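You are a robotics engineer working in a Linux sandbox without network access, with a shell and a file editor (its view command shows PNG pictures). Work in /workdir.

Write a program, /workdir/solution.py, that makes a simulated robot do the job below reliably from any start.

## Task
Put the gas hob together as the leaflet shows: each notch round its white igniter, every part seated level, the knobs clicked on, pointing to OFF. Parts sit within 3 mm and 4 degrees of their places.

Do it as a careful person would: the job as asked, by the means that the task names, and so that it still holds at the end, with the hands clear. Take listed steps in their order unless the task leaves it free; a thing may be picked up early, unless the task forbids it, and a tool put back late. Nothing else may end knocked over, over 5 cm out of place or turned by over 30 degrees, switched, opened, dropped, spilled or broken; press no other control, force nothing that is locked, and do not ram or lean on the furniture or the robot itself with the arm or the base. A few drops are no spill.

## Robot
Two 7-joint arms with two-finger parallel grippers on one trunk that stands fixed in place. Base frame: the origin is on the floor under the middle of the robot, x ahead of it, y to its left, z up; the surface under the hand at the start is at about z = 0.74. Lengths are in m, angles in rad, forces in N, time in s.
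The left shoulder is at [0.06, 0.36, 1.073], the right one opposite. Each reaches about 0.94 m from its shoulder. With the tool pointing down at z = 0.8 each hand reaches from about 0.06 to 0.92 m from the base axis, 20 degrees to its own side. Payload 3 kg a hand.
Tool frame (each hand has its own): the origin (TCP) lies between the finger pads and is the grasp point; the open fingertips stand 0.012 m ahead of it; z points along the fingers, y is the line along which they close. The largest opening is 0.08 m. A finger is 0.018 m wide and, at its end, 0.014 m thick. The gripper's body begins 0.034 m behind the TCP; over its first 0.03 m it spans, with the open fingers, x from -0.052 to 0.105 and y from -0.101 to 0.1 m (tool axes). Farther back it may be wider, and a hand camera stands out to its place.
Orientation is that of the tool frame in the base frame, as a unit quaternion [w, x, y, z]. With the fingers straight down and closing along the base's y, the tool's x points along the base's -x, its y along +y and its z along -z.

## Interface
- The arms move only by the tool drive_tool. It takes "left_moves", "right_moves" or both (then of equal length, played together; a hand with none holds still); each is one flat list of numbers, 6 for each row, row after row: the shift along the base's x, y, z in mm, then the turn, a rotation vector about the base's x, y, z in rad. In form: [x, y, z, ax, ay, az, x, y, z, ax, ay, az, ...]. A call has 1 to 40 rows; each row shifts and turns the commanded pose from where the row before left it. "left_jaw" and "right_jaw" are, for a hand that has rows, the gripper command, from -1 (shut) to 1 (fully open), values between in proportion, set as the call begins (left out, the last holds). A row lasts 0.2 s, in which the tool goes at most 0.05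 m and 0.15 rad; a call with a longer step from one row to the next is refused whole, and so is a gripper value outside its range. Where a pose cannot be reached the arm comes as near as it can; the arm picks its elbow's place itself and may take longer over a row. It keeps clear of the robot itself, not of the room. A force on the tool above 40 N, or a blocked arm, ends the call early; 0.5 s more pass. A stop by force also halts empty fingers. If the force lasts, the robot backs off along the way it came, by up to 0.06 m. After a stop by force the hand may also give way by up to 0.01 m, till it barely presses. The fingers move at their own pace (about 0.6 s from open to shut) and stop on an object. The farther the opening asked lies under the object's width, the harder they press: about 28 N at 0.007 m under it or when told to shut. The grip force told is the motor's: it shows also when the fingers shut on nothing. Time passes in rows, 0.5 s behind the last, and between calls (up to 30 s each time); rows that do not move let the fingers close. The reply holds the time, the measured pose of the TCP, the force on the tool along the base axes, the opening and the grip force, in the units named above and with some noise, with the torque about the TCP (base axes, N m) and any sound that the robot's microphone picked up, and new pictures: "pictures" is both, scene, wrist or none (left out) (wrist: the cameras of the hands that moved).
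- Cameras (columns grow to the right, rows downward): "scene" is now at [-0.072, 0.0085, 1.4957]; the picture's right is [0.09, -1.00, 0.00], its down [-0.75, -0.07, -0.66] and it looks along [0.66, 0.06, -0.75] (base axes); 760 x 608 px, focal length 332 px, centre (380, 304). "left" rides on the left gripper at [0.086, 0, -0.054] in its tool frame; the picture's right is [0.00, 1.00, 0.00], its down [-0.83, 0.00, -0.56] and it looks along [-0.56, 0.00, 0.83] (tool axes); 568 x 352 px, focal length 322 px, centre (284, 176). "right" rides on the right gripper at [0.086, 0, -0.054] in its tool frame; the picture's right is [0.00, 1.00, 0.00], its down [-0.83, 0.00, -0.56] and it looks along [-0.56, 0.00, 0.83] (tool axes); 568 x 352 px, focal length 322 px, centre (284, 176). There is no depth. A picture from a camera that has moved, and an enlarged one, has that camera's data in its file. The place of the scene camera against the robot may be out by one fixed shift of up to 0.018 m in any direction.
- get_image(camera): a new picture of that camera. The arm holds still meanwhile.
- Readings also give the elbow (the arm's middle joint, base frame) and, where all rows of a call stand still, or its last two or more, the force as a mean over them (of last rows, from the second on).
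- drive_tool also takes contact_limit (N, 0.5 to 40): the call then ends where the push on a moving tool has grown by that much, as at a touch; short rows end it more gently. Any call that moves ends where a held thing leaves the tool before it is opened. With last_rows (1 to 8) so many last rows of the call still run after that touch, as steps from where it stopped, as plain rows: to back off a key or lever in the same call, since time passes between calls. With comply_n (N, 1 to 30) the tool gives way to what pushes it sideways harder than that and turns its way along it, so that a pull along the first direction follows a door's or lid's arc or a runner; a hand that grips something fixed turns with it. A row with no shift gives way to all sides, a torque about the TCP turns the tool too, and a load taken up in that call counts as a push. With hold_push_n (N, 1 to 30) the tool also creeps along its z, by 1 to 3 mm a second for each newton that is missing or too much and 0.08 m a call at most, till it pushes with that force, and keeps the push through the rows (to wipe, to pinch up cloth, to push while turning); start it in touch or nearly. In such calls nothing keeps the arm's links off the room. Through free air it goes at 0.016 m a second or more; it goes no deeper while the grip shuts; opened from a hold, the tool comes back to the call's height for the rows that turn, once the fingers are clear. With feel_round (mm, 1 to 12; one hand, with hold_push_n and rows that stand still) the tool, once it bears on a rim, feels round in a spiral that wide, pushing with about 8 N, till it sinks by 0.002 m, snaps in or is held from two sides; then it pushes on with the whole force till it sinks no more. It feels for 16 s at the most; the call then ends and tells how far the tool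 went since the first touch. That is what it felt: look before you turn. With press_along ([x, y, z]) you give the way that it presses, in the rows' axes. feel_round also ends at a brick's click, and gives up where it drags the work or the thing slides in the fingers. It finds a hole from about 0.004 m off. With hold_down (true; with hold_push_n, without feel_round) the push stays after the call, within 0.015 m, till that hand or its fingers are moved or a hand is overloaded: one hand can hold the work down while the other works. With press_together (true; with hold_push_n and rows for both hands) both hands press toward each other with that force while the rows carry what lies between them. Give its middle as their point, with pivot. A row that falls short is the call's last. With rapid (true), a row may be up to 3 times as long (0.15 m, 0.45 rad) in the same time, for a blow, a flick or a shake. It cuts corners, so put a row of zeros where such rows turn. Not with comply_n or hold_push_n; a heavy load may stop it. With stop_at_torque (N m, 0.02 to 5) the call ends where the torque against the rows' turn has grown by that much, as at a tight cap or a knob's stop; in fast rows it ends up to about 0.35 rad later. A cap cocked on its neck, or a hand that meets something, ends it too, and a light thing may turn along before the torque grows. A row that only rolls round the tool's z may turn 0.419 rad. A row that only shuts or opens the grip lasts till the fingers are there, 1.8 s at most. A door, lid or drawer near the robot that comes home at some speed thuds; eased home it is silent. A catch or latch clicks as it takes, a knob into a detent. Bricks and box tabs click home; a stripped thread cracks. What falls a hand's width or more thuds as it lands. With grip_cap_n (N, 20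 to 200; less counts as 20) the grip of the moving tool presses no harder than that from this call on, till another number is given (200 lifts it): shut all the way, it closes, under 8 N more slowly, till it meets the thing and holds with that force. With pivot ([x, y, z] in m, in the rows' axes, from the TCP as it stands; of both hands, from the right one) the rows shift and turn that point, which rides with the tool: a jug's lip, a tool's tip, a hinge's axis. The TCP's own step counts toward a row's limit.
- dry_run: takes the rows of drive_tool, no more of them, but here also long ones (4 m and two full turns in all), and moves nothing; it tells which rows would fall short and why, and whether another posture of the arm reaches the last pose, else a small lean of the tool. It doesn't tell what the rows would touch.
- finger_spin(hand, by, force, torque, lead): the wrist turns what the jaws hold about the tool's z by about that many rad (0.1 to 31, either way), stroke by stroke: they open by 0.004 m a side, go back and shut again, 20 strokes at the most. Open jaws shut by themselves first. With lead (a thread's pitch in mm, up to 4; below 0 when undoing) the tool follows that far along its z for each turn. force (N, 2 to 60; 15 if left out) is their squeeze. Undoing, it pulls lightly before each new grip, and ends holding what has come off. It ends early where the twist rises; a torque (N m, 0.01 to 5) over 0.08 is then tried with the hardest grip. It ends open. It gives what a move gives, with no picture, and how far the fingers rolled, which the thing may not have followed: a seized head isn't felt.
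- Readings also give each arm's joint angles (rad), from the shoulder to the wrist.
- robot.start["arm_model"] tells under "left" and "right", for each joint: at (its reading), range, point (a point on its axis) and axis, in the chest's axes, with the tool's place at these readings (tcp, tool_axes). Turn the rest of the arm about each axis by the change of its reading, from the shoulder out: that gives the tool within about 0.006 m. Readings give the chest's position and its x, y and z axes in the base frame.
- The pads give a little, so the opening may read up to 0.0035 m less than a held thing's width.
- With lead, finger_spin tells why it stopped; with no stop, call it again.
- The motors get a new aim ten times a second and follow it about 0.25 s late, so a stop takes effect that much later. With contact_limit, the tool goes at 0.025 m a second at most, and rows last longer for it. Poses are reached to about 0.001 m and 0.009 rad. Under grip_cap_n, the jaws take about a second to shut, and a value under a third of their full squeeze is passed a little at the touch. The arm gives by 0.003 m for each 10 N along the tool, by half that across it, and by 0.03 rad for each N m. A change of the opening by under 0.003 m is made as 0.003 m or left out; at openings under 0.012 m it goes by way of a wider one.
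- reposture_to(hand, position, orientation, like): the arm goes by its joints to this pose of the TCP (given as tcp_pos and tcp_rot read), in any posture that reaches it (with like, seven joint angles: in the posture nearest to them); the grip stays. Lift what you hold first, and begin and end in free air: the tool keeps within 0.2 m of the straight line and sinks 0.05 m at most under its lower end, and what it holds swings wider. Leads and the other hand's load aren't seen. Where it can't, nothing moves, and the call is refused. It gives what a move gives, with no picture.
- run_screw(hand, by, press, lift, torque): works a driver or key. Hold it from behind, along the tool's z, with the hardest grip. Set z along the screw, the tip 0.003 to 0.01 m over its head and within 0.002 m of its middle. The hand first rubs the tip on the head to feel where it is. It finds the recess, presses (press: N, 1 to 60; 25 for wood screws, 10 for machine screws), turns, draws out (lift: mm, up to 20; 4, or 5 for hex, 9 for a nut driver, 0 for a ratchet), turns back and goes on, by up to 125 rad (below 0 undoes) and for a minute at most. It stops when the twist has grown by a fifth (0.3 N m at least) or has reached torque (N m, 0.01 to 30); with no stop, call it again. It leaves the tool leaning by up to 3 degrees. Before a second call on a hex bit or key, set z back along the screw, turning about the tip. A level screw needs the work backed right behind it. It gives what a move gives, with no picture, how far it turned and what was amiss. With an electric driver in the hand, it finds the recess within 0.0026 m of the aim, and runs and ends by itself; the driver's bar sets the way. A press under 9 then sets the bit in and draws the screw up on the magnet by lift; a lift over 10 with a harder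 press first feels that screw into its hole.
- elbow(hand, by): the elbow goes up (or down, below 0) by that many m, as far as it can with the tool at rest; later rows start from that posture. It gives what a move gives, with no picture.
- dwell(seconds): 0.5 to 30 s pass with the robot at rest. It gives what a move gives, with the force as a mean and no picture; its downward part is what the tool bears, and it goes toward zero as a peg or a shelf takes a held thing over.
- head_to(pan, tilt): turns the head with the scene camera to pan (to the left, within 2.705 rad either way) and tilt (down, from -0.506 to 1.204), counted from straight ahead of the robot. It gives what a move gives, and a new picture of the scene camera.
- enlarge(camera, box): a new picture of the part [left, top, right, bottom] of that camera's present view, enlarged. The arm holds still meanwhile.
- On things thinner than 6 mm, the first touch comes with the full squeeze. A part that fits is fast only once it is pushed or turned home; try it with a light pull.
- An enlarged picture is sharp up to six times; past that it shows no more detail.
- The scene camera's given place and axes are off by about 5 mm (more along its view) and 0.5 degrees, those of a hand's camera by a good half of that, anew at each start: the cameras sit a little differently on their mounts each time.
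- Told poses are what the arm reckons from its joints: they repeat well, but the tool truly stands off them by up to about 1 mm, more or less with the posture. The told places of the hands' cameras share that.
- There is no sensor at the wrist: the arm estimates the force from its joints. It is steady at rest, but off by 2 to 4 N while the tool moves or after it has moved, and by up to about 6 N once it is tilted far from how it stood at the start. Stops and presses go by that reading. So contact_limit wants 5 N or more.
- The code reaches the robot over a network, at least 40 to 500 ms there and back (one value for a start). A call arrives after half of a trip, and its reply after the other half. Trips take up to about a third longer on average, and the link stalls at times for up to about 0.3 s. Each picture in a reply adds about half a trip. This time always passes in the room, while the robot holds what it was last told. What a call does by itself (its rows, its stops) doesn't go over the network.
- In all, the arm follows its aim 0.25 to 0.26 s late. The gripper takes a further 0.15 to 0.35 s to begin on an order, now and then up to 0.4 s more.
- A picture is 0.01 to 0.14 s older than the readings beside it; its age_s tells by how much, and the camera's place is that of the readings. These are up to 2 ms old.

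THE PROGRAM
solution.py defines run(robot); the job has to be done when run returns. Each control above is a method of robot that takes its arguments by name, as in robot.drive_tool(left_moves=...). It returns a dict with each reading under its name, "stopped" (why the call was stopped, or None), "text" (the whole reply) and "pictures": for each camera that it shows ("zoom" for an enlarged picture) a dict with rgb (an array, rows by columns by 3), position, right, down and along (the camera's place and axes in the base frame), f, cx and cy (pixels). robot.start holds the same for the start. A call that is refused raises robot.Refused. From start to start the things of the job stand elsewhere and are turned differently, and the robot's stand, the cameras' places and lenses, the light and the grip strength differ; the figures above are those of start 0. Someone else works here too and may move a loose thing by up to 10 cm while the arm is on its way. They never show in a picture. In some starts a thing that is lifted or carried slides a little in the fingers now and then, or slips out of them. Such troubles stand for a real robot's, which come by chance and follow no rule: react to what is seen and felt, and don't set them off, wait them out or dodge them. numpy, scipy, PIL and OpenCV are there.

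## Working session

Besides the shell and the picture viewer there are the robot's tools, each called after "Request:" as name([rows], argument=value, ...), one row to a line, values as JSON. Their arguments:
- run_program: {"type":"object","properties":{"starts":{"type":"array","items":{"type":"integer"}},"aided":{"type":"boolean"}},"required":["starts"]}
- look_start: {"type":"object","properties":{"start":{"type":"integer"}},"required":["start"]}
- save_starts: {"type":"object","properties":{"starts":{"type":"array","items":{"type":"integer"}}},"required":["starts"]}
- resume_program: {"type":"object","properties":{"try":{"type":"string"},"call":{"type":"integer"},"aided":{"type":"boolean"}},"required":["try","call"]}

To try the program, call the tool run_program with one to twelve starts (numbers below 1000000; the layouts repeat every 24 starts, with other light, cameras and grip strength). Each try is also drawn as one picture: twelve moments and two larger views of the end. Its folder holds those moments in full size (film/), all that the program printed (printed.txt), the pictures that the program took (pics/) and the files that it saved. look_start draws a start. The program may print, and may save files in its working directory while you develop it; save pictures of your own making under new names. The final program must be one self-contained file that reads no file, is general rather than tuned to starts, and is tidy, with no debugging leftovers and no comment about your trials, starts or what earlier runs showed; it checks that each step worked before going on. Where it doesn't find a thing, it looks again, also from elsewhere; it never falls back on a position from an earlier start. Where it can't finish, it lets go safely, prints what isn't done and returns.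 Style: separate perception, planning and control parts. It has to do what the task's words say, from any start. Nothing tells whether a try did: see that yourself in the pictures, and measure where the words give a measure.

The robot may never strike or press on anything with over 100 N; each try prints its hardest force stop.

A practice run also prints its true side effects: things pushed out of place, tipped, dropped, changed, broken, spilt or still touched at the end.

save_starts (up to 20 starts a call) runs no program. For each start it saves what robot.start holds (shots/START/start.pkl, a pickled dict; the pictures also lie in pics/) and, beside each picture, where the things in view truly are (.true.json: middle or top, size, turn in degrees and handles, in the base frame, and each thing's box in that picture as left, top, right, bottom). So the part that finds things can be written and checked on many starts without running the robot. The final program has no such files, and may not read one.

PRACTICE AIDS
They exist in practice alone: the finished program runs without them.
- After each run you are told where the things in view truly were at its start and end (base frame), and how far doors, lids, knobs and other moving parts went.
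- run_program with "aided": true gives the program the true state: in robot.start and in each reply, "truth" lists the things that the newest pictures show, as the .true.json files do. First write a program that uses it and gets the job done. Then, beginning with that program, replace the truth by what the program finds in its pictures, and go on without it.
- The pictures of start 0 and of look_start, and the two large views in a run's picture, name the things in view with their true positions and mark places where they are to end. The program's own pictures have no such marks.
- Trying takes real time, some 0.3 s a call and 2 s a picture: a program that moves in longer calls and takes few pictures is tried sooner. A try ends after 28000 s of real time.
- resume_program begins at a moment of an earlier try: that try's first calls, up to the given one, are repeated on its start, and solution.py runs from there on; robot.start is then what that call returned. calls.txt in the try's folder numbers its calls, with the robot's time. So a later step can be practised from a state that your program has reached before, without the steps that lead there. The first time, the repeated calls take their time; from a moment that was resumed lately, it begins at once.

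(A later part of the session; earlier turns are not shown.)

```bash
cd /workdir; cat src/3_planning.py src/4_control.py
```

```text
# ---------------------------------------------------------------------------
# Planning
# ---------------------------------------------------------------------------

DOWN = turn(y=np.pi)
FINGERTIP = 12 * MM
HAND_CAMERA, HAND_CAMERA_AXIS = np.array([0.086, 0.0, -0.054]), np.array([-0.56, 0.0, 0.83])
LOOKING_DISTANCE = 0.07
HANDOVER = shift(0.55, 0.0, 1.0)


def finger_points(openings):
    """Points on the fingers at each of the openings (mm), in the tool frame."""
    one = np.r_[lattice(np.linspace(-9, 9, 7), np.linspace(0, 13.3, 7), [12]),
                lattice([-9, 9], [0, 7, 13.5], [6, 0, -6, -14]),
                lattice([-10, -5, 0, 5, 10], [17], [-10]),
                lattice([-11, -5, 0, 5, 11], [21, 26], [-20])]
    return np.concatenate([(one + [0, opening / 2, 0]) * [1, side, 1]
                           for opening in openings for side in (-1, 1)]) * MM


BODY_POINTS = np.r_[lattice([-21, -7, 7, 21], np.linspace(-102, 102, 15), [-34]),
                    lattice([-31, 31], np.linspace(-102, 102, 15), [-50]),
                    lattice([60, 74, 87, 100, 112], [-15, 0, 15], [-46]),
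                    lattice([-52], [-20, 0, 20], [-60]),
                    lattice([-55, 0, 55], [-55, 0, 55], [-110, -170, -230])] * MM
HAND_POINTS = np.r_[BODY_POINTS, finger_points((0, 40, 80))]


def crowding(relief, poses, grip):
    """The cost of having the hand at each pose; infinite where it would hit something."""
    fingers = finger_points((grip.width, grip.free))
    tight, loose, wide = (relief.clearance(poses, fingers, margin) for margin in relief.maps)
    body = relief.clearance(poses, BODY_POINTS, 10)
    cost = (30.0 * (tight < -0.7 * MM) + 2.0 * (loose < -0.7 * MM) + 0.5 * (wide < -0.7 * MM)
            + 2 * np.clip(1 - body / (20 * MM), 0, 1))
    return np.where((tight > -4 * MM) & (body > 4 * MM), cost, np.inf)


class Reach:
    """Where an arm can hold its tool with the elbow up."""

    UPPER, LOWER, LINK, TOOL = 0.3266, 0.3928, 0.088, 0.207

    def __init__(self, model, chest):
        points = np.array(model["point"])
        self.shoulder = chest + points[0]
        link, tool = points[6] - points[5], np.eye(4)
        tool[:3, :3] = np.transpose(model["tool_axes"])
        roll = yaw_of(tool @ DOWN) - np.arctan2(link[1], link[0])
        limits = roll + model["axis"][6][2] * (np.array(model["range"][6]) - model["at"][6])
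        self.mid_roll, self.roll_range = limits.mean(), np.ptp(limits) / 2

    def stretch(self, poses):
        """How far the poses are from the shoulder, seen from above."""
        return distance(poses, shift(*self.shoulder))

    def strain(self, poses):
        """The cost of each pose to the arm; infinite where it is out of reach."""
        ahead, along = -poses[..., :3, 0], poses[..., :3, 2]
        flange = poses[..., :3, 3] - self.TOOL * along - self.shoulder
        out = unit(flange * [1, 1, 0])
        link = unit(out - dot(out, along) * along)
        wrist = flange - self.LINK * link
        span = np.sqrt(dot(wrist, wrist))
        corner = (self.LOWER ** 2 + span ** 2 - self.UPPER ** 2) / (2 * self.LOWER * span)
        pitch = np.arccos(corner.clip(-1, 1)) - np.arcsin(wrist[..., 2:] / span) + 12.1 * DEG
        forearm = out * np.cos(pitch) - UP * np.sin(pitch)
        bend, aside = dot(forearm, link), np.cross(along, link)
        link = unit(np.maximum(bend, 0.4) * link + dot(forearm, aside) * aside)
        span = np.linalg.norm(flange - self.LINK * link, axis=-1)
        roll = np.arctan2(-dot(np.cross(link, ahead), along), dot(link, ahead))[..., 0]
        spare = self.roll_range - abs(wrapped(roll - self.mid_roll))
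        bend = bend[..., 0]
        possible = (span > 0.225) & (span < 0.7165) & (spare > 10 * DEG) & (bend > -0.35)
        cost = ((np.maximum(span - 0.67, 0) / 0.025) ** 2 + np.maximum(1 - spare / (60 * DEG), 0)
                + 5 * np.maximum(-bend, 0))
        return np.where(possible, cost, np.inf)

    def heading(self, pose):
        """The tool's turn about the vertical, counted within the range of the wrist."""
        middle = np.arctan2(*(pose[:3, 3] - self.shoulder)[1::-1]) + self.mid_roll
        return middle + wrapped(yaw_of(pose @ DOWN) - middle)

    def allows(self, start, goal):
        """Whether the straight way between two poses stays within reach."""
        return np.isfinite(self.strain(self.sweep(start, goal, 16))).all()

    def at_handover(self, tool, heading):
        """For a tool pose in a part's frame: an upright pose beside the hand-over, and the pose
        there, on its side with the part's foot towards the other arm."""
        side = np.sign(self.shoulder[1])
        tool = turn(z=side * heading - yaw_of(tool @ DOWN)) @ tool
        return HANDOVER @ shift(y=0.25 * side) @ tool, HANDOVER @ turn(x=-side * QUARTER) @ tool

    def sweep(self, start, goal, count):
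        """Poses along a straight line; the tool turns the way round that the wrist allows."""
        first, last = self.heading(start), self.heading(goal)
        base = turn(z=-first) @ start
        lean = difference(turn(z=-last) @ goal, base)[3:]
        poses = np.array([turn(z=first + share * (last - first)) @ turn(*share * lean) @ base
                          for share in np.linspace(0, 1, count)])
        poses[:, :3, 3] = np.linspace(start[:3, 3], goal[:3, 3], count)
        return poses


def route(reach, relief, start, goal, points, margin):
    """Corners of a way up, across and down on which the points clear everything by margin."""
    way = reach.sweep(raised(start, goal[2, 3] - start[2, 3]), goal, 60)
    over = raised(goal, max(0.0, margin - relief.clearance(way, points, 10).min()))
    return [raised(start, max(0.0, over[2, 3] - start[2, 3])), over, goal]


def grip_pose(grip, offset, lean):
    """A tool pose, in the part's frame, that holds a part with a grip."""
    height = grip.tips * MM + FINGERTIP * np.cos(lean) + 9 * MM * abs(np.sin(lean))
    return shift(0, offset * MM, height) @ turn(y=lean) @ DOWN


@lru_cache
def grip_poses(grip):
    """All the ways to hold a part with a grip."""
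    leans = [lean for lean in np.array([0, 8, 15, 22, 30, 38, 45]) * DEG if lean <= grip.lean]
    return np.array([turn(z=yaw) @ grip_pose(grip, offset, lean)
                     for yaw in np.arange(0, FULL - DEG, grip.step)
                     for offset in {grip.offset, -grip.offset}
                     for lean in {*leans, *np.negative(leans)}])


def variants(kind, pose):
    """The pose at each of the turns in which the part serves as well."""
    return np.array([pose @ turn(z=yaw)
                     for yaw in np.arange(0, FULL - DEG, kind.period or 15 * DEG)])


def hover_over(grasp):
    """The pose from which the hand's camera looks at what lies at the grasp."""
    return grasp @ shift(z=-LOOKING_DISTANCE)


@dataclass
class Move:
    """One carry: the tool takes the part at tool (in the part's frame) and sets it at goal."""
    cost: float
    side: str
    part: Part
    grip: Grip
    tool: np.ndarray
    goal: np.ndarray
    place: Place = None

    @property
    def grasp(self):
        return self.part.pose @ self.tool


class Planner:
    """Chooses arms, grips and viewpoints; it shuns the grasps that have failed."""

    RELAY_COST = 5.0

    def __init__(self, world, reaches):
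        self.world, self.reaches, self.failed, self.freed = world, reaches, [], None

    def pose_costs(self, side, relief, poses, grip):
        cost = self.reaches[side].strain(poses)
        possible = np.isfinite(cost)
        cost[possible] += crowding(relief, poses[possible], grip)
        for pose in self.failed:
            alike = abs(poses - pose)[..., :3, :3].max((-1, -2)) < 0.45
            cost += 3.0 * (alike & (distance(poses, pose) < 0.02))
        return cost

    def carry(self, part, goal, relief):
        """The cheapest way for one arm to bring the part to the goal, or None."""
        return cheapest(self.carry_by(side, grip, part, goal, relief)
                        for side in self.reaches for grip in part.kind.grips)

    def carry_by(self, side, grip, part, goal, relief):
        kind, reach, tools = part.kind, self.reaches[side], grip_poses(grip)
        starts, goals = part.pose @ tools, variants(kind, goal)
        taking = (np.arccos(np.clip(-tools[:, 2, 2], -1, 1)) / (20 * DEG)) ** 2
        taking += 0.3 * kind.grips.index(grip) + self.pose_costs(side, relief, starts, grip)
        if kind.period == FULL:
            taking += (1 + tools[:, 0, 0]) * (0.1 if kind is KNOB else 1.5)
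        usable = np.argsort(taking)[:min(np.isfinite(taking).sum(), 120)]
        ends = goals[:, None] @ tools[usable]
        total = taking[usable] + self.pose_costs(side, relief, ends, grip)
        total += 0.1 * (2 - starts[usable, 1, 1] - ends[..., 1, 1])
        for flat in np.argsort(total, axis=None)[:min(np.isfinite(total).sum(), 60)]:
            i, j = np.unravel_index(flat, total.shape)
            start, end = starts[usable[j]], ends[i, j]
            top = max(start[2, 3], end[2, 3]) + 0.035
            if (reach.allows(raised(start, top - start[2, 3]), raised(end, top - end[2, 3]))
                    and np.isfinite(reach.strain(hover_over(start)))):
                return Move(total[i, j], side, part, grip, tools[usable[j]], goals[i])
        return None

    def free_spots(self, kind, relief, yaw):
        """Poses on the plate or on the table, among the work, where a part can stand clear."""
        hob = self.world.hob
        spots = np.array([hob @ shift(x, y) @ turn(z=yaw - yaw_of(hob)) for x, y
                          in lattice(np.arange(-0.2, 0.3, 0.01), np.arange(-0.6, 0.6, 0.01))])
        edge = (abs((inverse(hob) @ spots)[:, :2, 3]) - np.array(PLATE[:2]) * MM).max(1)
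        spots[edge > 0, 2, 3] = self.world.table
        inset = spots[:, 0, 3] - hob[0, 3] + PLATE[0] * MM + 0.03
        spots = spots[(abs(edge) > 0.72 * kind.shape.radius) & (inset > kind.shape.radius)]
        return spots[relief.clearance(spots, footprint(kind.shape), 4) > -0.5 * MM]

    def relay(self, part, goal, relief):
        """The first of two carries that bring the part to the goal, or None."""
        spots = self.free_spots(part.kind, relief, yaw_of(goal))
        arms = [min(self.reaches.values(), key=lambda reach: reach.stretch(pose))
                for pose in (part.pose, goal)]
        rating = (distance(spots, part.pose) + distance(spots, goal)
                  + 5 * np.maximum(np.max([arm.stretch(spots) for arm in arms], axis=0) - 0.7, 0)
                  + 0.2 * (relief.clearance(spots, footprint(part.kind.shape), 10) < -MM))
        moves = []
        for spot in spread_out(spots, rating, 0.06, 8):
            first = self.carry(part, spot, relief)
            second = first and self.carry(Part(part.kind, first.goal), goal, relief)
            if second:
                first.cost += second.cost + self.RELAY_COST
                moves.append(first)
        return cheapest(moves)

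    def bring(self, part, place, *ignored):
        """The next move on a part's way to its place, or None."""
        relief, goal = Relief(self.world, part, *ignored), self.world.hob @ place.pose
        if part.kind.righted:
            return self.carry(part, HANDOVER, relief)
        direct = self.carry(part, goal, relief)
        if direct:
            direct.place = place
            if direct.cost < self.RELAY_COST:
                return direct
        return cheapest([direct, self.relay(part, goal, relief)])

    def put_aside(self, part, keep_clear):
        """A move that takes a part to a free spot well away from a pose, or None."""
        relief = Relief(self.world, part)
        spots = self.free_spots(part.kind, relief, yaw_of(part.pose))
        spots = spots[distance(spots, keep_clear) > part.kind.shape.radius + 0.12]
        return cheapest(self.carry(part, spot, relief)
                        for spot in spread_out(spots, distance(spots, part.pose), 0.06, 8))

    def next_move(self, place):
        """The next move towards filling a place; it may first clear the way. None if none."""
        site, parts = self.world.hob @ place.pose, self.world.parts
        freed, self.freed = self.freed, None
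        if freed in parts and (move := self.put_aside(freed, freed.pose)):
            return move
        covers = [part for later in PLACES[PLACES.index(place):] for part in parts
                  if part.place is later and distance(part.pose, site) < 0.02]
        if covers:
            return self.put_aside(covers[-1], site)
        wanted = self.world.loose(place.kind)
        move = (cheapest(self.bring(part, place) for part in wanted if part.strayed)
                or cheapest(self.bring(part, place) for part in wanted))
        if move:
            return move
        for part in wanted:
            for other in sorted(parts, key=lambda other: distance(other.pose, part.pose))[1:7]:
                if (self.world.on_top(other) and self.bring(part, place, other)
                        and (move := self.put_aside(other, part.pose))):
                    self.freed = other.place and part
                    return move
        return None

    def resting_spots(self, side, part, grip, tool):
        """Free spots for a held part, the nearest first."""
        relief = Relief(self.world, part)
        spots = self.free_spots(part.kind, relief, yaw_of(part.pose))
        cost = (self.pose_costs(side, relief, spots @ tool, grip) + 10 * distance(spots, part.pose)
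                + 2 * (relief.clearance(spots, footprint(part.kind.shape), 10) < -MM))
        return spread_out(spots, cost, 0.1, 5)

    def viewpoints(self, target, range_, count):
        """Sides and tool poses from which a hand's camera sees the target, well apart."""
        yaws = np.arange(-180, 180, 15) * DEG
        back = shift(*-HAND_CAMERA - range_ * HAND_CAMERA_AXIS)
        poses = np.array([shift(*target[:3, 3]) @ turn(z=yaw) @ DOWN @ back for yaw in yaws])
        side = min(self.reaches, key=lambda side: self.reaches[side].stretch(target))
        cost = self.reaches[side].strain(poses) + 0.3 * abs(yaws)
        cost[Relief(self.world).clearance(poses, HAND_POINTS, 10) < 15 * MM] = np.inf
        chosen = []
        while len(chosen) < count and np.isfinite(cost).any():
            chosen.append((side, poses[cost.argmin()]))
            cost[abs(wrapped(yaws - yaws[cost.argmin()])) < 70 * DEG] = np.inf
        return chosen


def cheapest(moves):
    return min(filter(None, moves), key=lambda move: move.cost, default=None)


# ---------------------------------------------------------------------------
# Control
# ---------------------------------------------------------------------------

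class Setback(Exception):
    """A step didn't go as planned; the job looks again and has another go."""


class Link:
    """The robot's controls; keeps the latest readings and the sounds heard."""

    def __init__(self, robot):
        self.robot, self.readings, self.sounds = robot, dict(robot.start), ""

    def call(self, control, **arguments):
        try:
            reply = getattr(self.robot, control)(**arguments)
        except self.robot.Refused as refusal:
            raise Setback(f"{control} was refused: {refusal}") from None
        self.readings.update(reply)
        self.sounds += str(reply.get("heard") or "")
        return reply

    def enlarged(self, camera, left, top, width, size):
        """An enlarged picture of a box of that width, moved into the picture if need be."""
        width = int(np.clip(width, size[0] / 6, size[0]))
        height = round(width * size[1] / size[0])
        left, top = int(np.clip(left, 0, size[0] - width)), int(np.clip(top, 0, size[1] - height))
        reply = self.call("enlarge", camera=camera, box=[left, top, left + width, top + height])
        return reply["pictures"]["zoom"]


class Head:
    def __init__(self, link):
        self.link, self.mount = link, np.eye(4)

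    def turn_by(self, pan, tilt):
        """Turns the head that far from how it stood at the start."""
        first = self.link.robot.start["head pan, tilt"]
        self.link.call("head_to", pan=first[0] + pan, tilt=first[1] + tilt)

    def correct(self, views, seen, true):
        """Sets the camera and its views right, given where they show a thing and where it is."""
        self.mount = inverse(views[0].told) @ true @ inverse(seen) @ views[0].pose
        for view in views:
            view.pose = view.told @ self.mount

    def overview(self):
        return View(self.link.call("get_image", camera="scene")["pictures"]["scene"], self.mount)

    def survey(self, low, high, z):
        """Enlarged views that cover a rectangle at height z."""
        view = self.overview()
        corners = view.project(lattice(*zip(low, high), [z]))[0].clip(0, view.size)
        first, extent = corners.min(0), np.ptp(corners, axis=0)
        tile = view.size * 0.75 * view.f / view.size[0]
        starts = [first[k] + (np.linspace(0, extent[k] - tile[k], count) if count > 1
                              else np.array([extent[k] - tile[k]]) / 2)
                  for k, count in enumerate(np.ceil(extent / tile).astype(int))]
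        return [View(self.link.enlarged("scene", left, top, tile[0], view.size), self.mount)
                for left, top in lattice(*starts)]


class Arm:
    ROW_TURN, MOST_ROWS, WIDEST, GIVE = 0.13, 40, 80, 0.4 * MM

    def __init__(self, link, side):
        self.link, self.side, self.mount = link, side, np.eye(4)
        start = link.robot.start
        self.reach = Reach(start["arm_model"][side], np.array(start["chest position"]))

    def reading(self, name):
        return np.array(self.link.readings[f"{self.side}_{name}"])

    @property
    def pose(self):
        pose = shift(*self.reading("tcp_pos"))
        pose[:3, :3] = Rotation.from_quat(np.roll(self.reading("tcp_rot"), -1)).as_matrix()
        return pose

    @property
    def opening(self):
        """In mm."""
        return float(self.reading("opening")) / MM

    def drive(self, rows, opening=None, **options):
        """Plays rows of six numbers (m and rad), till they end or a call is stopped."""
        if opening is not None:
            options[f"{self.side}_jaw"] = float(np.clip(2 * opening / self.WIDEST - 1, -1, 1))
        rows = np.reshape(rows, (-1, 6)) / [MM, MM, MM, 1, 1, 1]
        for first in range(0, len(rows), self.MOST_ROWS):
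            options[f"{self.side}_moves"] = rows[first:first + self.MOST_ROWS].ravel().tolist()
            reply = self.link.call("drive_tool", **options)
            if reply["stopped"]:
                break
        return reply

    def rows(self, start, goal, stride):
        step = difference(goal, start)
        swing = abs(self.reach.heading(goal) - self.reach.heading(start))
        count = max(np.linalg.norm(step[:3]) / stride,
                    (swing + np.linalg.norm(step[3:5])) / self.ROW_TURN,
                    np.linalg.norm(step[3:]) / self.ROW_TURN)
        poses = self.reach.sweep(start, goal, int(count) + 2)
        return [difference(after, before) for before, after in zip(poses, poses[1:])]

    def go(self, *corners, stride=40 * MM, opening=None):
        """Moves through free air, with a short rest at each corner."""
        rows, start = [], self.pose
        for corner in corners:
            if abs(difference(corner, start)).max() > 1e-4 or corner is corners[-1]:
                rows += [*self.rows(start, corner, stride), np.zeros(6)]
                start = corner
        stopped = self.drive(rows, opening)["stopped"]
        miss = difference(corners[-1], self.pose)
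        if stopped or np.linalg.norm(miss[:3]) > 6 * MM or np.linalg.norm(miss[3:]) > 3 * DEG:
            raise Setback(f"the {self.side} hand didn't arrive: {stopped or 'out of reach'}")

    def rise_to(self, height, stride):
        """Goes straight up to that height, as far as the arm can."""
        start = self.pose
        if start[2, 3] < height:
            self.drive(self.rows(start, raised(start, height - start[2, 3]), stride))

    def ease(self, step):
        """Lifts what stands in its seat just clear of it, and shifts it by a small step."""
        self.drive([[0, 0, 0.5 * MM, 0, 0, 0], [*step, 0, 0, 0, 0], np.zeros(6)])

    def settle(self, goal):
        """Corrects what a move has left over."""
        for _ in range(3):
            miss = difference(goal, self.pose)
            if np.linalg.norm(miss[:2]) < 0.3 * MM and np.linalg.norm(miss[3:]) < 0.2 * DEG:
                break
            self.go(goal, stride=10 * MM)

    def approach(self, goal, slow=6 * MM, limit=7, creep=1.2 * MM):
        """Moves to the goal, slowly at the end, unless a touch ends the move; tells if one did."""
        start = self.pose
        back = difference(start, goal)
        near = nudged(goal, back * min(1, slow / np.linalg.norm(back[:3])))
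        rows = self.rows(start, near, 5 * MM) + self.rows(near, goal, creep)
        return bool(self.drive(rows, contact_limit=limit)["stopped"])

    def press(self, force):
        """Pushes down with that force on what the tool touches, and eases off again."""
        start = self.pose
        depth = 8 * MM + force * self.GIVE
        if not self.approach(raised(start, -depth), slow=depth, limit=force):
            left = depth - (start[2, 3] - self.pose[2, 3])
            self.drive(np.tile([0, 0, left / 4, 0, 0, 0], 4))

    def set_fingers(self, opening):
        """A stop halts the fingers, so the order is then given once more."""
        if self.drive(np.zeros(18), opening)["stopped"]:
            self.drive(np.zeros(18), opening)

    @property
    def twist(self):
        """The roll of the upper arm; it is small as long as the elbow is up."""
        return abs(self.reading("joint angles")[2])

    def raise_elbow(self):
        if self.twist > 25 * DEG:
            self.link.call("elbow", hand=self.side, by=0.2)

    def untwist(self, goal):
        """Goes by the joints to an upright pose high over the table, with the elbow up."""
        start = self.link.robot.start
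        like = np.array(start[f"{self.side}_joint angles"])
        sense = start["arm_model"][self.side]["axis"][0][2]
        like[[0, 6]] = sense * np.arctan2(*(goal[:3, 3] - self.reach.shoulder)[1::-1])
        like[[2, 4]] = 0
        orientation = np.roll(Rotation.from_matrix(goal[:3, :3]).as_quat(), 1)
        self.link.call("reposture_to", hand=self.side, position=goal[:3, 3].tolist(),
                       orientation=orientation.tolist(), like=like.tolist())

    def look(self):
        picture = self.link.call("get_image", camera=self.side)["pictures"][self.side]
        return View(picture, self.mount, [(hand_shape(self.opening * MM), self.pose)])
```

```bash
cd /workdir; cat src/5_job.py; cat dev/tail.py dev/tail_drop.py dev/exp_flip.py
```

```text
# ---------------------------------------------------------------------------
# The job
# ---------------------------------------------------------------------------

PARKED = {"left": shift(0.45, 0.6, 1.15) @ DOWN, "right": shift(0.45, -0.55, 1.15) @ DOWN}
BARE_PLATE = {"left": shift(-0.06, 0.11), "right": shift(-0.025, -0.115)}


class Stuck(Exception):
    """The job can't go on."""


@dataclass
class Hold:
    """A part in a hand; in_hand is its pose in the tool frame."""
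    arm: Arm
    part: Part
    grip: Grip
    in_hand: np.ndarray

    @property
    def pose(self):
        return self.arm.pose @ self.in_hand

    @property
    def firm(self):
        return abs(self.arm.opening - self.grip.width + 0.7) < 3

    @property
    def empty(self):
        return abs(self.arm.opening - self.grip.squeeze) < 2

    @property
    def points(self):
        """Points on the hand and under the part, in the tool frame."""
        return np.r_[HAND_POINTS, apply(self.in_hand, footprint(self.part.kind.shape))]


class Job:
    MOST_TRIES = 14
    PLAY = 0.6 * MM     # how far a part may be set off its base's axis, towards its true place

    def __init__(self, robot):
        self.link = Link(robot)
        self.head = Head(self.link)
        self.arms = {side: Arm(self.link, side) for side in PARKED}
        self.world = self.planner = self.hold = None
        self.prepared = self.inspected = False
        self.searches = Counter()

    # Moving about

    def other(self, arm):
        return next(other for other in self.arms.values() if other is not arm)

    def travel(self, arm, goal, opening=None):
        """Moves an empty hand over everything to the goal, once the other is out of the way."""
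        self.park(self.other(arm))
        arm.raise_elbow()
        for _ in range(2):
            if arm.twist > 70 * DEG or not arm.reach.allows(arm.pose, goal):
                self.park(arm)
            arm.go(*route(arm.reach, Relief(self.world), arm.pose, goal, HAND_POINTS, 35 * MM),
                   stride=48 * MM, opening=opening)
            arm.raise_elbow()
            if arm.twist <= 70 * DEG:
                break

    def park(self, *arms):
        for arm in arms or self.arms.values():
            goal = PARKED[arm.side]
            if distance(arm.pose, goal) > 0.02:
                arm.rise_to(0.95, 48 * MM)
                arm.drive(arm.rows(arm.pose, goal, 48 * MM))
            if arm.pose[2, 3] < 0.93:
                raise Setback(f"the {arm.side} hand can't get clear")
            if arm.twist > 30 * DEG or distance(arm.pose, goal) > 0.02:
                arm.untwist(goal)

    def look_round(self, target, range_, count):
        """Views of a target from a hand's camera, from different sides."""
        views = []
        for side, pose in self.planner.viewpoints(target, range_, count):
            with suppress(Setback):
                self.travel(self.arms[side], pose, Arm.WIDEST)
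                views.append(self.arms[side].look())
        return views

    # Getting to know the scene

    def prepare(self):
        """Finds the hob, sets the three cameras right by it, and finds the parts."""
        self.park()
        for pan, tilt in ((0, 0), (0.15, 0.1), (-0.15, 0.1), (0, -0.15)):
            self.head.turn_by(pan, tilt)
            views = self.head.survey(*WORKTOP, TABLE_GUESS)
            seen = find_hob(views)
            if seen is not None:
                break
        else:
            raise Stuck("the hob doesn't show")
        hob = levelled(seen)
        self.head.correct(views, seen, hob)
        world = self.world = World(hob, find_leaflet([self.head.overview()], hob))
        self.planner = Planner(world, {side: arm.reach for side, arm in self.arms.items()})
        left, right = [self.calibrate(arm) for arm in self.arms.values()]
        world.hob = nudged(left, difference(right, left) / 2)
        world.leaflet = world.hob @ inverse(hob) @ world.leaflet
        self.head.correct(views, hob, world.hob)
        find_parts(world, KINDS, views, *WORKTOP)
        self.prepared = True

    def calibrate(self, arm):
        """Finds where the hand's camera sits; returns the hob's pose as this arm reckons it."""
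        spot, views = BARE_PLATE[arm.side], []
        site, arm.mount = self.world.hob @ spot, np.eye(4)
        for yaw in (-65 * DEG, 0, 65 * DEG):
            self.travel(arm, raised(site, 0.1) @ turn(z=yaw + arm.reach.mid_roll / 2) @ DOWN, 0)
            views.append(arm.look())
        site = fit(HOB, self.world.hob, views, freedom_of(12, 12, 0.2, 1)).pose @ spot
        touch = raised(levelled(site), FINGERTIP) @ turn(z=yaw_of(arm.pose @ DOWN)) @ DOWN
        for clear in (15 * MM, 3 * MM):
            arm.go(raised(touch, clear))
            if not arm.approach(raised(touch, -15 * MM), slow=30 * MM, creep=0.6 * MM):
                raise Setback("the hob's plate isn't where it shows")
            touch = arm.pose
        arm.go(raised(touch, 0.05))
        solution = solve_mount(views, site @ inverse(spot), spot, touch[2, 3] - FINGERTIP)
        if solution is None:
            raise Setback(f"the {arm.side} hand's camera doesn't show the hob")
        arm.mount, hob = solution
        return hob

    def trace(self):
        """Looks for a lost part round where it was last, and at what it may have struck."""
        radius, world, lost = 0.13, self.world, self.world.lost[-1]
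        centre, margin = lost.pose[:2, 3], radius + lost.kind.shape.radius
        self.park()
        views = self.head.survey(centre - margin, centre + margin, world.hob[2, 3])
        close = self.look_round(shift(*centre, world.hob[2, 3]), 0.2 + lost.kind.shape.radius, 2)
        pose = find_fallen(world, lost, views + close, radius)
        world.lost.remove(lost)
        if pose is not None:
            world.parts.append(Part(lost.kind, pose, strayed=True))
        self.review(lost.pose, lost.kind.shape.radius + 0.06, close)

    def search(self, kind):
        """Looks all over the table for what is missing, by turns with the head first or not."""
        world = self.world
        self.searches[kind] += 1
        if self.searches[kind] % 2:
            self.park()
            find_parts(world, KINDS, self.head.survey(*WORKTOP, world.table), *WORKTOP)
        for spot in lattice([-0.12, 0.14], [-0.56, -0.28, 0, 0.28, 0.56]):
            site = world.hob @ shift(*spot)
            views = self.look_round(site, 0.28, 1) if world.missing(kind) else []
            if views:
                find_parts(world, KINDS, views, site[:2, 3] - 0.3, site[:2, 3] + 0.3)

    # Taking a part

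    def sight(self, arm, part):
        """Measures a part from above its grasp; tells whether it lies as the plan had it."""
        found = measure(part.kind, part.pose, [arm.look()], self.world.solids(part, near=part.pose),
                        freedom_of(4, 0.8, 0.4, 2), ASKEW)
        if found.quality < 0.35:
            self.world.lose(part)
            raise Setback(f"the {part.kind.name} isn't where it was")
        if not found.turn_seen:
            found.pose = found.pose @ turn(z=120 * DEG)
        change = abs(difference(found.pose, part.pose))
        part.pose = levelled(found.pose) if tilt_of(found.pose) < 2 * DEG else found.pose
        return change[:3].max() < 8 * MM and change[3:].max() < 8 * DEG

    def take(self, arm, move):
        part, grip, grasp = move.part, move.grip, move.grasp
        above = part.pose @ shift(z=part.kind.shape.height + (8 - grip.tips) * MM) @ move.tool
        arm.go(above)
        arm.settle(above)
        if arm.approach(grasp) and arm.pose[2, 3] > grasp[2, 3] + 1.5 * MM:
            raise Setback(f"the fingers met something on their way to the {part.kind.name}")
        arm.set_fingers(grip.squeeze)
        centred = arm.pose
        centred[:3, 3] += centred[:3, 1] * (centred[:3, 1] @ (grasp - centred)[:3, 3])
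        hold = Hold(arm, part, grip, inverse(centred) @ part.pose)
        if not hold.firm:
            arm.set_fingers(grip.free)
            raise Setback(f"the grip on the {part.kind.name} is wrong")
        self.hold, part.place = hold, None

    def let_go(self):
        hold, self.hold = self.hold, None
        hold.part.pose, hold.part.strayed = hold.pose, False
        hold.arm.set_fingers(hold.grip.free)
        height = hold.part.kind.shape.height + (10 - hold.grip.tips) * MM
        hold.arm.go(raised(hold.arm.pose, height), stride=10 * MM)

    # Setting it down

    def check_hold(self, view):
        """Measures how the part lies in the hand; a knob's pointer shows too obliquely there."""
        hold, kind = self.hold, self.hold.part.kind
        found = measure(kind, hold.pose, [view], [], LEVEL, ASKEW)
        turned = difference(found.pose, hold.pose)[5]
        if not hold.firm or found.quality < 0.3 or abs(turned) > 25 * DEG:
            raise Setback(f"the {kind.name} doesn't lie in the hand as it did")
        hold.in_hand = inverse(hold.arm.pose) @ found.pose @ turn(z=-turned * (kind is KNOB))

    def target(self, move, view):
        """The move's goal, corrected by where the view shows what the part is to sit on."""
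        if move.place is None:
            return move.goal
        world, base = self.world, move.place.base and self.world.part_at(move.place.base)
        screens = [(move.part.kind.shape, self.hold.pose),
                   *world.solids(move.part, base, near=move.goal)[1:]]
        goal = hob_offset(world, [view], screens) @ move.goal
        if base is not None:
            nominal = world.hob @ base.place.pose
            found = fit(base.kind.shape, nominal, [view],
                        freedom_of(1.5, 0.5, 0.2, 0.5 * base.kind.square), screens)
            if found.quality < 0.2:
                world.lose(base)
                raise Setback(f"the {base.kind.name} isn't there to carry it")
            on_base = found.pose @ inverse(nominal) @ move.goal
            goal = shift(*capped(difference(goal, on_base)[:2], self.PLAY)) @ on_base
        return levelled(goal)

    def put(self, move):
        """Carries the held part to the move's goal and lowers it there."""
        hold, arm = self.hold, self.hold.arm
        kind, relief = hold.part.kind, Relief(self.world, hold.part)
        clear = max(0.0, -relief.clearance(move.goal, footprint(kind.shape), 0)) + 5 * MM
        hover = raised(move.goal, max(clear + 8 * MM, 30 * MM)) @ move.tool
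        lifted = raised(arm.pose, 10 * MM)
        arm.go(lifted, *route(arm.reach, relief, lifted, hover, hold.points, 12 * MM),
               stride=30 * MM)
        clicks = kind is KNOB and move.place is not None
        for _ in range(3):
            view = arm.look()
            self.check_hold(view)
            seat = self.target(move, view) @ inverse(hold.in_hand)
            arm.go(raised(seat, clear), stride=15 * MM)
            arm.settle(raised(seat, clear))
            self.link.sounds = ""
            arm.approach(raised(seat, -5 * MM), slow=13 * MM)
            if not hold.firm:
                raise Setback(f"the {kind.name} left the hand")
            short = arm.pose[2, 3] - seat[2, 3]
            if clicks and short < 3.5 * MM and self.click():
                return
            if not clicks and short < 1.5 * MM:
                arm.ease(capped(difference(seat, arm.pose)[:2], 1 * MM))
                return
            arm.go(raised(seat, hover[2, 3] - seat[2, 3]), stride=15 * MM)
        raise Setback(f"the {kind.name} catches on its way down")

    def click(self):
        """Presses the held knob ever harder until it is heard to click on; tells if it was."""
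        for force in (16, 22, 28, 34):
            if "snap" not in self.link.sounds:
                self.hold.arm.press(force)
        return "snap" in self.link.sounds

    # Checking the work

    def confirm(self, arm, move):
        """Checks that a part just set down sits in its place, and centres it there if need be."""
        world, part, hover = self.world, move.part, hover_over(move.goal @ move.tool)
        arm.go(hover)
        views = [arm.look()]
        seat = Seating(world, part, move.place, views)
        if seat.seen and seat.lean < 0.75 and 0.5 < seat.offset < 1.5 and not part.kind.period:
            part.pose = levelled(seat.pose)
            self.take(arm, move)
            arm.ease(seat.miss[:2])
            self.let_go()
            arm.go(hover)
            views = [arm.look()]
            seat = Seating(world, part, move.place, views)
        if not seat.within(0.75):
            views += self.look_round(move.goal, 0.17, 2)
            seat = Seating(world, part, move.place, views)
        if not seat.within(0.8):
            world.loosen(part, seat)
            raise Setback(f"the {part.kind.name} doesn't sit right")
        part.pose, part.place = move.goal, move.place
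        self.review(move.goal, 0.02, views)

    def review(self, site, radius, views):
        """Checks that the uppermost parts placed round a site haven't been shifted since."""
        world = self.world
        for part in [part for part in world.parts
                     if part.place and world.on_top(part) and distance(part.pose, site) < radius]:
            if not (views and Seating(world, part, part.place, views).within(0.7)):
                close = self.look_round(part.pose, 0.12 + part.kind.shape.radius, 2)
                seat = close and Seating(world, part, part.place, close)
                if seat and (seat.gone or seat.seen and not seat.within(0.8)):
                    print(f"The {part.place.name} has been shifted; it goes on again.")
                    world.loosen(part, seat)

    def inspect(self):
        """Looks over the three burners and the knobs."""
        for x, y, *_ in (*SEATS.values(), SPINDLES[1]):
            site = self.world.hob @ shift(x * MM, y * MM, 20 * MM)
            self.review(site, 0.08, self.look_round(site, 0.2, 1))
        self.inspected = True

    # Getting over setbacks

    def recover(self):
        """Empties the hand, gives up what it held for lost, and draws the hands up."""
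        hold = self.hold
        if hold:
            hold.arm.drive(np.zeros(18))
            self.park(self.other(hold.arm))
            hold.part.pose = hold.pose
            if not hold.empty:
                self.set_down()
            self.hold = None
            self.world.lose(hold.part)
        for arm in self.arms.values():
            arm.rise_to(0.9, 15 * MM)

    def set_down(self):
        """Puts the held part on a free spot or, failing that, on whatever is under it."""
        hold, arm = self.hold, self.hold.arm
        tool, relief = inverse(hold.in_hand), Relief(self.world, hold.part)
        for spot in self.planner.resting_spots(arm.side, hold.part, hold.grip, tool):
            with suppress(Setback):
                if not hold.empty:
                    arm.go(*route(arm.reach, relief, arm.pose, raised(spot, 20 * MM) @ tool,
                                  hold.points, 20 * MM), stride=30 * MM)
                break
        drop = hold.pose[2, 3] - self.world.table + 10 * MM
        if not hold.empty:
            arm.approach(raised(arm.pose, -drop), slow=drop)
        with suppress(Setback):
            self.let_go()

    def turn_over(self):
        """Holds out a part that lay upside down; the other hand takes its top and sets it down."""
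        giver, part = self.hold.arm, self.hold.part
        taker, kind = self.other(giver), part.kind.righted
        grip = kind.grips[0]
        tool = grip_pose(grip, grip.offset, 0)
        giver.go(raised(giver.pose, 0.06), stride=15 * MM)
        self.check_hold(giver.look())
        giver.rise_to(0.95, 30 * MM)
        giver.go(*giver.reach.at_handover(inverse(self.hold.in_hand), 0), stride=30 * MM)
        beside, grasp = taker.reach.at_handover(raised(tool, -kind.shape.height), -QUARTER)
        taker.go(beside, hover_over(grasp), opening=grip.free)
        taken = Hold(taker, part, grip, inverse(tool))
        if not taker.approach(grasp, slow=20 * MM) or distance(taker.pose, grasp) < 4 * MM:
            taker.set_fingers(grip.squeeze)
        if taken.firm:
            taken, self.hold, part.kind = self.hold, taken, kind
        taken.arm.set_fingers(taken.grip.free)
        taken.arm.go(hover_over(taken.arm.pose), stride=15 * MM)
        self.recover()

    # The leaflet's steps

    def open_places(self):
        return [place for place in PLACES if not (self.world and self.world.part_at(place))]

    def fill(self, place):
        """Makes the next move towards filling a place."""
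        world = self.world
        if world.missing(place.kind):
            self.search(place.kind)
        move = self.planner.next_move(place)
        if move is None:
            for part in world.loose(place.kind):
                world.lose(part)
            raise Setback(f"no {place.kind.name} can be brought there")
        poses = [move.grasp, move.goal @ move.tool]
        try:
            self.execute(move)
        except Setback:
            self.planner.failed += poses
            raise

    def execute(self, move):
        arm = self.arms[move.side]
        self.travel(arm, hover_over(move.grasp), move.grip.free)
        if not self.sight(arm, move.part):
            return
        self.take(arm, move)
        if move.part.kind.righted:
            self.turn_over()
            return
        self.put(move)
        self.let_go()
        if move.place:
            self.confirm(arm, move)

    def next_step(self):
        """The name and the action of what is to be done next; None if nothing is left."""
        if not self.prepared:
            return "the first look round", self.prepare
        if self.world.lost:
            return f"the search for the {self.world.lost[-1].kind.name}", self.trace
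        for place in self.open_places():
            return f"the {place.name}", partial(self.fill, place)
        return None if self.inspected else ("the last check", self.inspect)

    def assemble(self):
        tries = Counter()
        for name, action in iter(self.next_step, None):
            tries[name] += 1
            if tries[name] > self.MOST_TRIES:
                raise Stuck(f"there is no getting on with {name}")
            try:
                action()
            except Setback as setback:
                print(f"Setback with {name}: {setback}.")
                self.recover()


def run(robot):
    job = Job(robot)
    try:
        job.assemble()
    except (Stuck, Setback) as trouble:
        print(f"Stopped: {trouble}.")
    with suppress(Setback):
        job.park()
    undone = [place.name for place in job.open_places()]
    print(f"Not in place: {', '.join(undone)}." if undone else "The hob is put together.")


# ----- development instrumentation (not part of the final file) -----
import builtins, traceback, pickle, time as _time
np.set_printoptions(precision=1, suppress=True, linewidth=200)
def print(*a):
    with open('log.txt', 'a') as f: builtins.print(*a, file=f)
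def _desc(p): return '%.1f %.1f %.1f y%.1f t%.1f' % (*p[:3, 3] / MM, yaw_of(p) / DEG, tilt_of(p) / DEG)
def _d(a, b): return ' '.join('%.1f' % x for x in difference(a, b) / freedom_of(1, 1, 1, 1))
_n, _last, _seen = [0], {}, {}
_call = Link.call
def _logged_call(self, control, **k):
    r = _call(self, control, **k); _n[0] += 1
    if r.get('truth'): _last['truth'] = r['truth']['things'] if isinstance(r['truth'], dict) else r['truth']
    if r.get('truth'):
        for t in _last['truth']: _seen[t['name'], *np.round(np.array(t['centre'][:2]) / 0.02 + 0.13)] = _n[0], t
    stop = str(r.get('stopped') or '').split('; the comm')[0].replace('stopped in ', '')
    if (stop and 'as much as was asked' not in stop) or r.get('heard'):
        print('    [%d] %s %s heard=%s open %.1f %.1f' % (_n[0], control, stop, r.get('heard'), r['left_opening'] / MM, r['right_opening'] / MM))
    with open('joints.txt', 'a') as f: builtins.print(_n[0], control[:5], *[' '.join('%.2f' % x for x in [*r[s + '_tcp_pos'], *r[s + '_joint angles']]) for s in ('left', 'right') if s + '_tcp_pos' in r], sep=' | ', file=f)
    if control == 'reposture_to': print('    [%d] REPOSTURE' % _n[0], k['hand'], r[k['hand'] + '_joint angles'])
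    return r
Link.call = _logged_call
_names = {id(k.shape): k.name for k in KINDS}; _names[id(HOB)] = 'hob'
def _versus(name, shape, pose):
    T = [t for t in _last.get('truth', []) if t['name'] == name]
    if not T: return ''
    c = apply(pose, [0, 0, {'cap': 0.006}.get(name[-3:], shape.height / 2)]); t = min(T, key=lambda t: np.linalg.norm(c - t['centre']))
    return '| f-t %s t%s z%s' % (' '.join('%.1f' % x for x in (c - t['centre']) / MM), t.get('tilt'), t.get('foot_top_z'))
def _draw(v, shape, pose, screens):
    if not hasattr(v, 'dbg'): v.dbg = cv2.resize(v.rgb[:, :, ::-1], None, fx=1.5, fy=1.5, interpolation=cv2.INTER_CUBIC); v.k = 0; v.n = _n[0]
    P = apply(pose, shape.points); uv = (v.project(P[v.sees(P, [(shape, pose), *screens])])[0] + .5) * 1.5 - .5
    for x, y in np.rint(uv).astype(int): v.dbg[y, x] = [(0, 255, 0), (255, 0, 255), (255, 255, 0), (0, 0, 255)][v.k % 4]
    v.k += 1; cv2.imwrite('dbg_%03d.jpg' % v.n, v.dbg[::-1, ::-1], [cv2.IMWRITE_JPEG_QUALITY, 92, cv2.IMWRITE_JPEG_SAMPLING_FACTOR, 0x111111])
import sys as _sys
_measure, _fit = measure, fit
def measure(kind, pose, views, screens, *freedoms, **kw):
    _last['qs'] = []
    f = _measure(kind, pose, views, screens, *freedoms, **kw); who = _sys._getframe(1).f_code.co_name
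    if who not in ('find_parts', '<listcomp>') and (who != 'find_fallen' or freedoms):
        if who == '__init__': who = 'seated ' + _sys._getframe(2).f_code.co_name + ' ' + kind.name.replace(' ', '_')
        print('    [%d] %s q%.2f (%s) s%.2f%s d %s %s' % (_n[0], who, f.quality, ' '.join(_last['qs']), f.share, '' if f.turn_seen else ' NOTURN', _d(f.pose, pose), _versus(kind.name, kind.shape, f.pose)))
        if views[-1].screens: _draw(views[-1], kind.shape, f.pose, screens)
    return f
def _at(views): return inverse(_last['job'].world.hob) @ shift(*(views[0].eye + 0.12 * views[0].pose[:3, 2])[:2], 0.78)
def fit(shape, pose, views, freedom, screens=()):
    f = _fit(shape, pose, views, freedom, screens); _last.setdefault('qs', []).append('%.2f' % f.quality)
    if _sys._getframe(1).f_code.co_name in ('target', 'hob_offset'):
        print('    [%d] target %s q%.2f s%.2f d %s %s' % (_n[0], _names[id(shape)], f.quality, f.share, _d(f.pose @ _at(views), pose @ _at(views)) if shape is HOB else _d(f.pose, pose), _versus(_names[id(shape)], shape, f.pose)))
        _draw(views[0], shape, f.pose, screens)
    return f
def _wrap(cls, name, after):
    old = getattr(cls, name)
    def new(self, *a, **k):
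        r = old(self, *a, **k); after(self, r, *a); return r
    setattr(cls, name, new)
_wrap(Job, 'calibrate', lambda s, r, arm: print('calib', arm.side, _d(arm.mount, np.eye(4)), '|', _desc(r)))
_wrap(Job, 'prepare', lambda s, r: print('found', len(s.world.parts), [k.name for k in KINDS if s.world.missing(k)]))
_ff = find_fallen
def find_fallen(world, lost, views, radius):
    p = _ff(world, lost, views, radius); print('TRACE', lost.kind.name, _desc(lost.pose), '->', 'none' if p is None else _desc(p)); return p
_wrap(Job, 'search', lambda s, r, kind: print('SEARCH', kind.name, 'missing', [k.name for k in KINDS if s.world.missing(k)]))
_wrap(Job, 'take', lambda s, r, arm, move: print('    grip %.1f miss %s' % (arm.opening, _d(arm.pose, move.grasp))))
_wrap(Job, 'target', lambda s, r, move, view: _last.update(goal=r))
_wrap(Job, 'put', lambda s, r, move: print('    down %s' % _d(s.hold.pose, _last['goal'])))
_wrap(Arm, 'ease', lambda s, r, step: np.hypot(*step) > 1.01 * MM and print('NUDGE', step / MM))
_wrap(Job, '__init__', lambda s, r, robot: _last.update(job=s))
_execute = Job.execute
def _logged_execute(self, move):
    print('[%d] t=%.0f MOVE %s %s g%d at %s cost %.1f lean %.0f head %.0f -> %s' % (_n[0], self.link.readings['clock'], move.side, move.part.kind.name, move.part.kind.grips.index(move.grip), _desc(move.part.pose), move.cost,
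          np.degrees(np.arccos(-move.tool[2, 2].clip(-1, 1))), self.arms[move.side].reach.heading(move.grasp) / DEG, move.place.name if move.place else _desc(move.goal)))
    _execute(self, move)
Job.execute = _logged_execute
_run = run
def run(robot):
    try: _run(robot)
    except Exception: print(traceback.format_exc())
    if _seen:
        H = np.round(_last['job'].world.hob[:2, 3] / 0.01) * 0.01; out = []
        for p in PLACES:
            T = [(n, t) for n, t in _seen.values() if t['name'] == p.kind.name and np.linalg.norm(t['centre'][:2] - H - p.pose[:2, 3]) < 0.01]
            if T: out.append('%.1f,%.1f' % tuple((max(T, key=lambda x: x[0])[1]['centre'][:2] - H - p.pose[:2, 3]) / MM))
            elif p.kind is not KNOB: out.append('-')
        print('ERR', ' '.join(out))
    import resource; print('END cpu %.0f mem %d' % (_time.process_time(), resource.getrusage(0).ru_maxrss // 1024))


# ----- development only: lets parts fall mid-carry, to test the recovery -----
_drive = Arm.drive
_inj = {'rng': None, 'done': Counter()}
_CHANCE = {'wok burner base': .5, 'large burner crown': .4, 'small burner crown': .4, 'brass flame ring': .3, 'brass inner crown': .5,
           'black ring cap': .3, 'wok burner cap': .35, 'large burner cap': .35, 'small burner cap': .35, 'knob bezel': .1, 'control knob': .35,
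           'large pan support': .5, 'small pan support': .35, 'coffee pot ring': .6}
def _dropping_drive(self, rows, opening=None, **options):
    job, f = _last.get('job'), _sys._getframe(1)
    if job and job.hold and f.f_code.co_name == 'go' and f.f_back.f_code.co_name == 'put' and len(f.f_locals['corners']) > 2:
        if _inj['rng'] is None: _inj['rng'] = np.random.default_rng(int(abs(job.world.hob[0, 3]) * 1e9) % 100000)
        rng, name = _inj['rng'], job.hold.part.kind.name
        if rng.random() < _CHANCE[name] and _inj['done'][name] < 1 + (name[:4] in ('cont',)) and not job.hold.part.strayed:
            _inj['done'][name] += 1
            rows = np.reshape(rows, (-1, 6)); k = int(rng.integers(2, len(rows) - 1))
            r = _drive(self, rows[:k])
            if r['stopped']: return r
            _drive(self, np.r_[rows[k:k + 3], np.zeros((2, 6))], job.hold.grip.free)
            r = dict(_drive(self, np.zeros((5, 6)), job.hold.grip.squeeze)); r['stopped'] = 'INJECTED'
            print('DROP', name, k, len(rows), _desc(job.hold.pose))
            return r
    return _drive(self, rows, opening, **options)
Arm.drive = _dropping_drive


import dataclasses
_FLIP = {BEZEL: Grip(45.5, 56, 1.5), FLAME_RING: Grip(14.5, 26, 2, offset=47), RING_CAP: Grip(21.5, 34, 1.5, offset=45), COFFEE_RING: Grip(6, 16, 1.5, offset=38.3),
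         KNOB: Grip(38, 48, 7), SMALL_CROWN: Grip(62, 74, 9), LARGE_CROWN: Grip(76, 80, 9), WOK_CAP: Grip(42, 52, 1), INNER_CROWN: Grip(38, 47, 1.5), SMALL_CAP: Grip(54, 66, 1), LARGE_CAP: Grip(68, 80, 1)}
def _flip(job, kind):
    """turns an upright part over; it is left in world.lost"""
    part = job.world.loose(kind)[0]
    pseudo = dataclasses.replace(kind, name='flipped ' + kind.name, grips=[_FLIP[kind]], period=0, mark=None)
    for _ in range(3):
        part.kind = dataclasses.replace(kind, righted=pseudo)
        try:
            job.execute(job.planner.carry(part, HANDOVER, Relief(job.world, part)))
        except Setback as e:
            print('setback', e); job.recover()
        if part in job.world.lost: break
    return part, part.kind is pseudo
```

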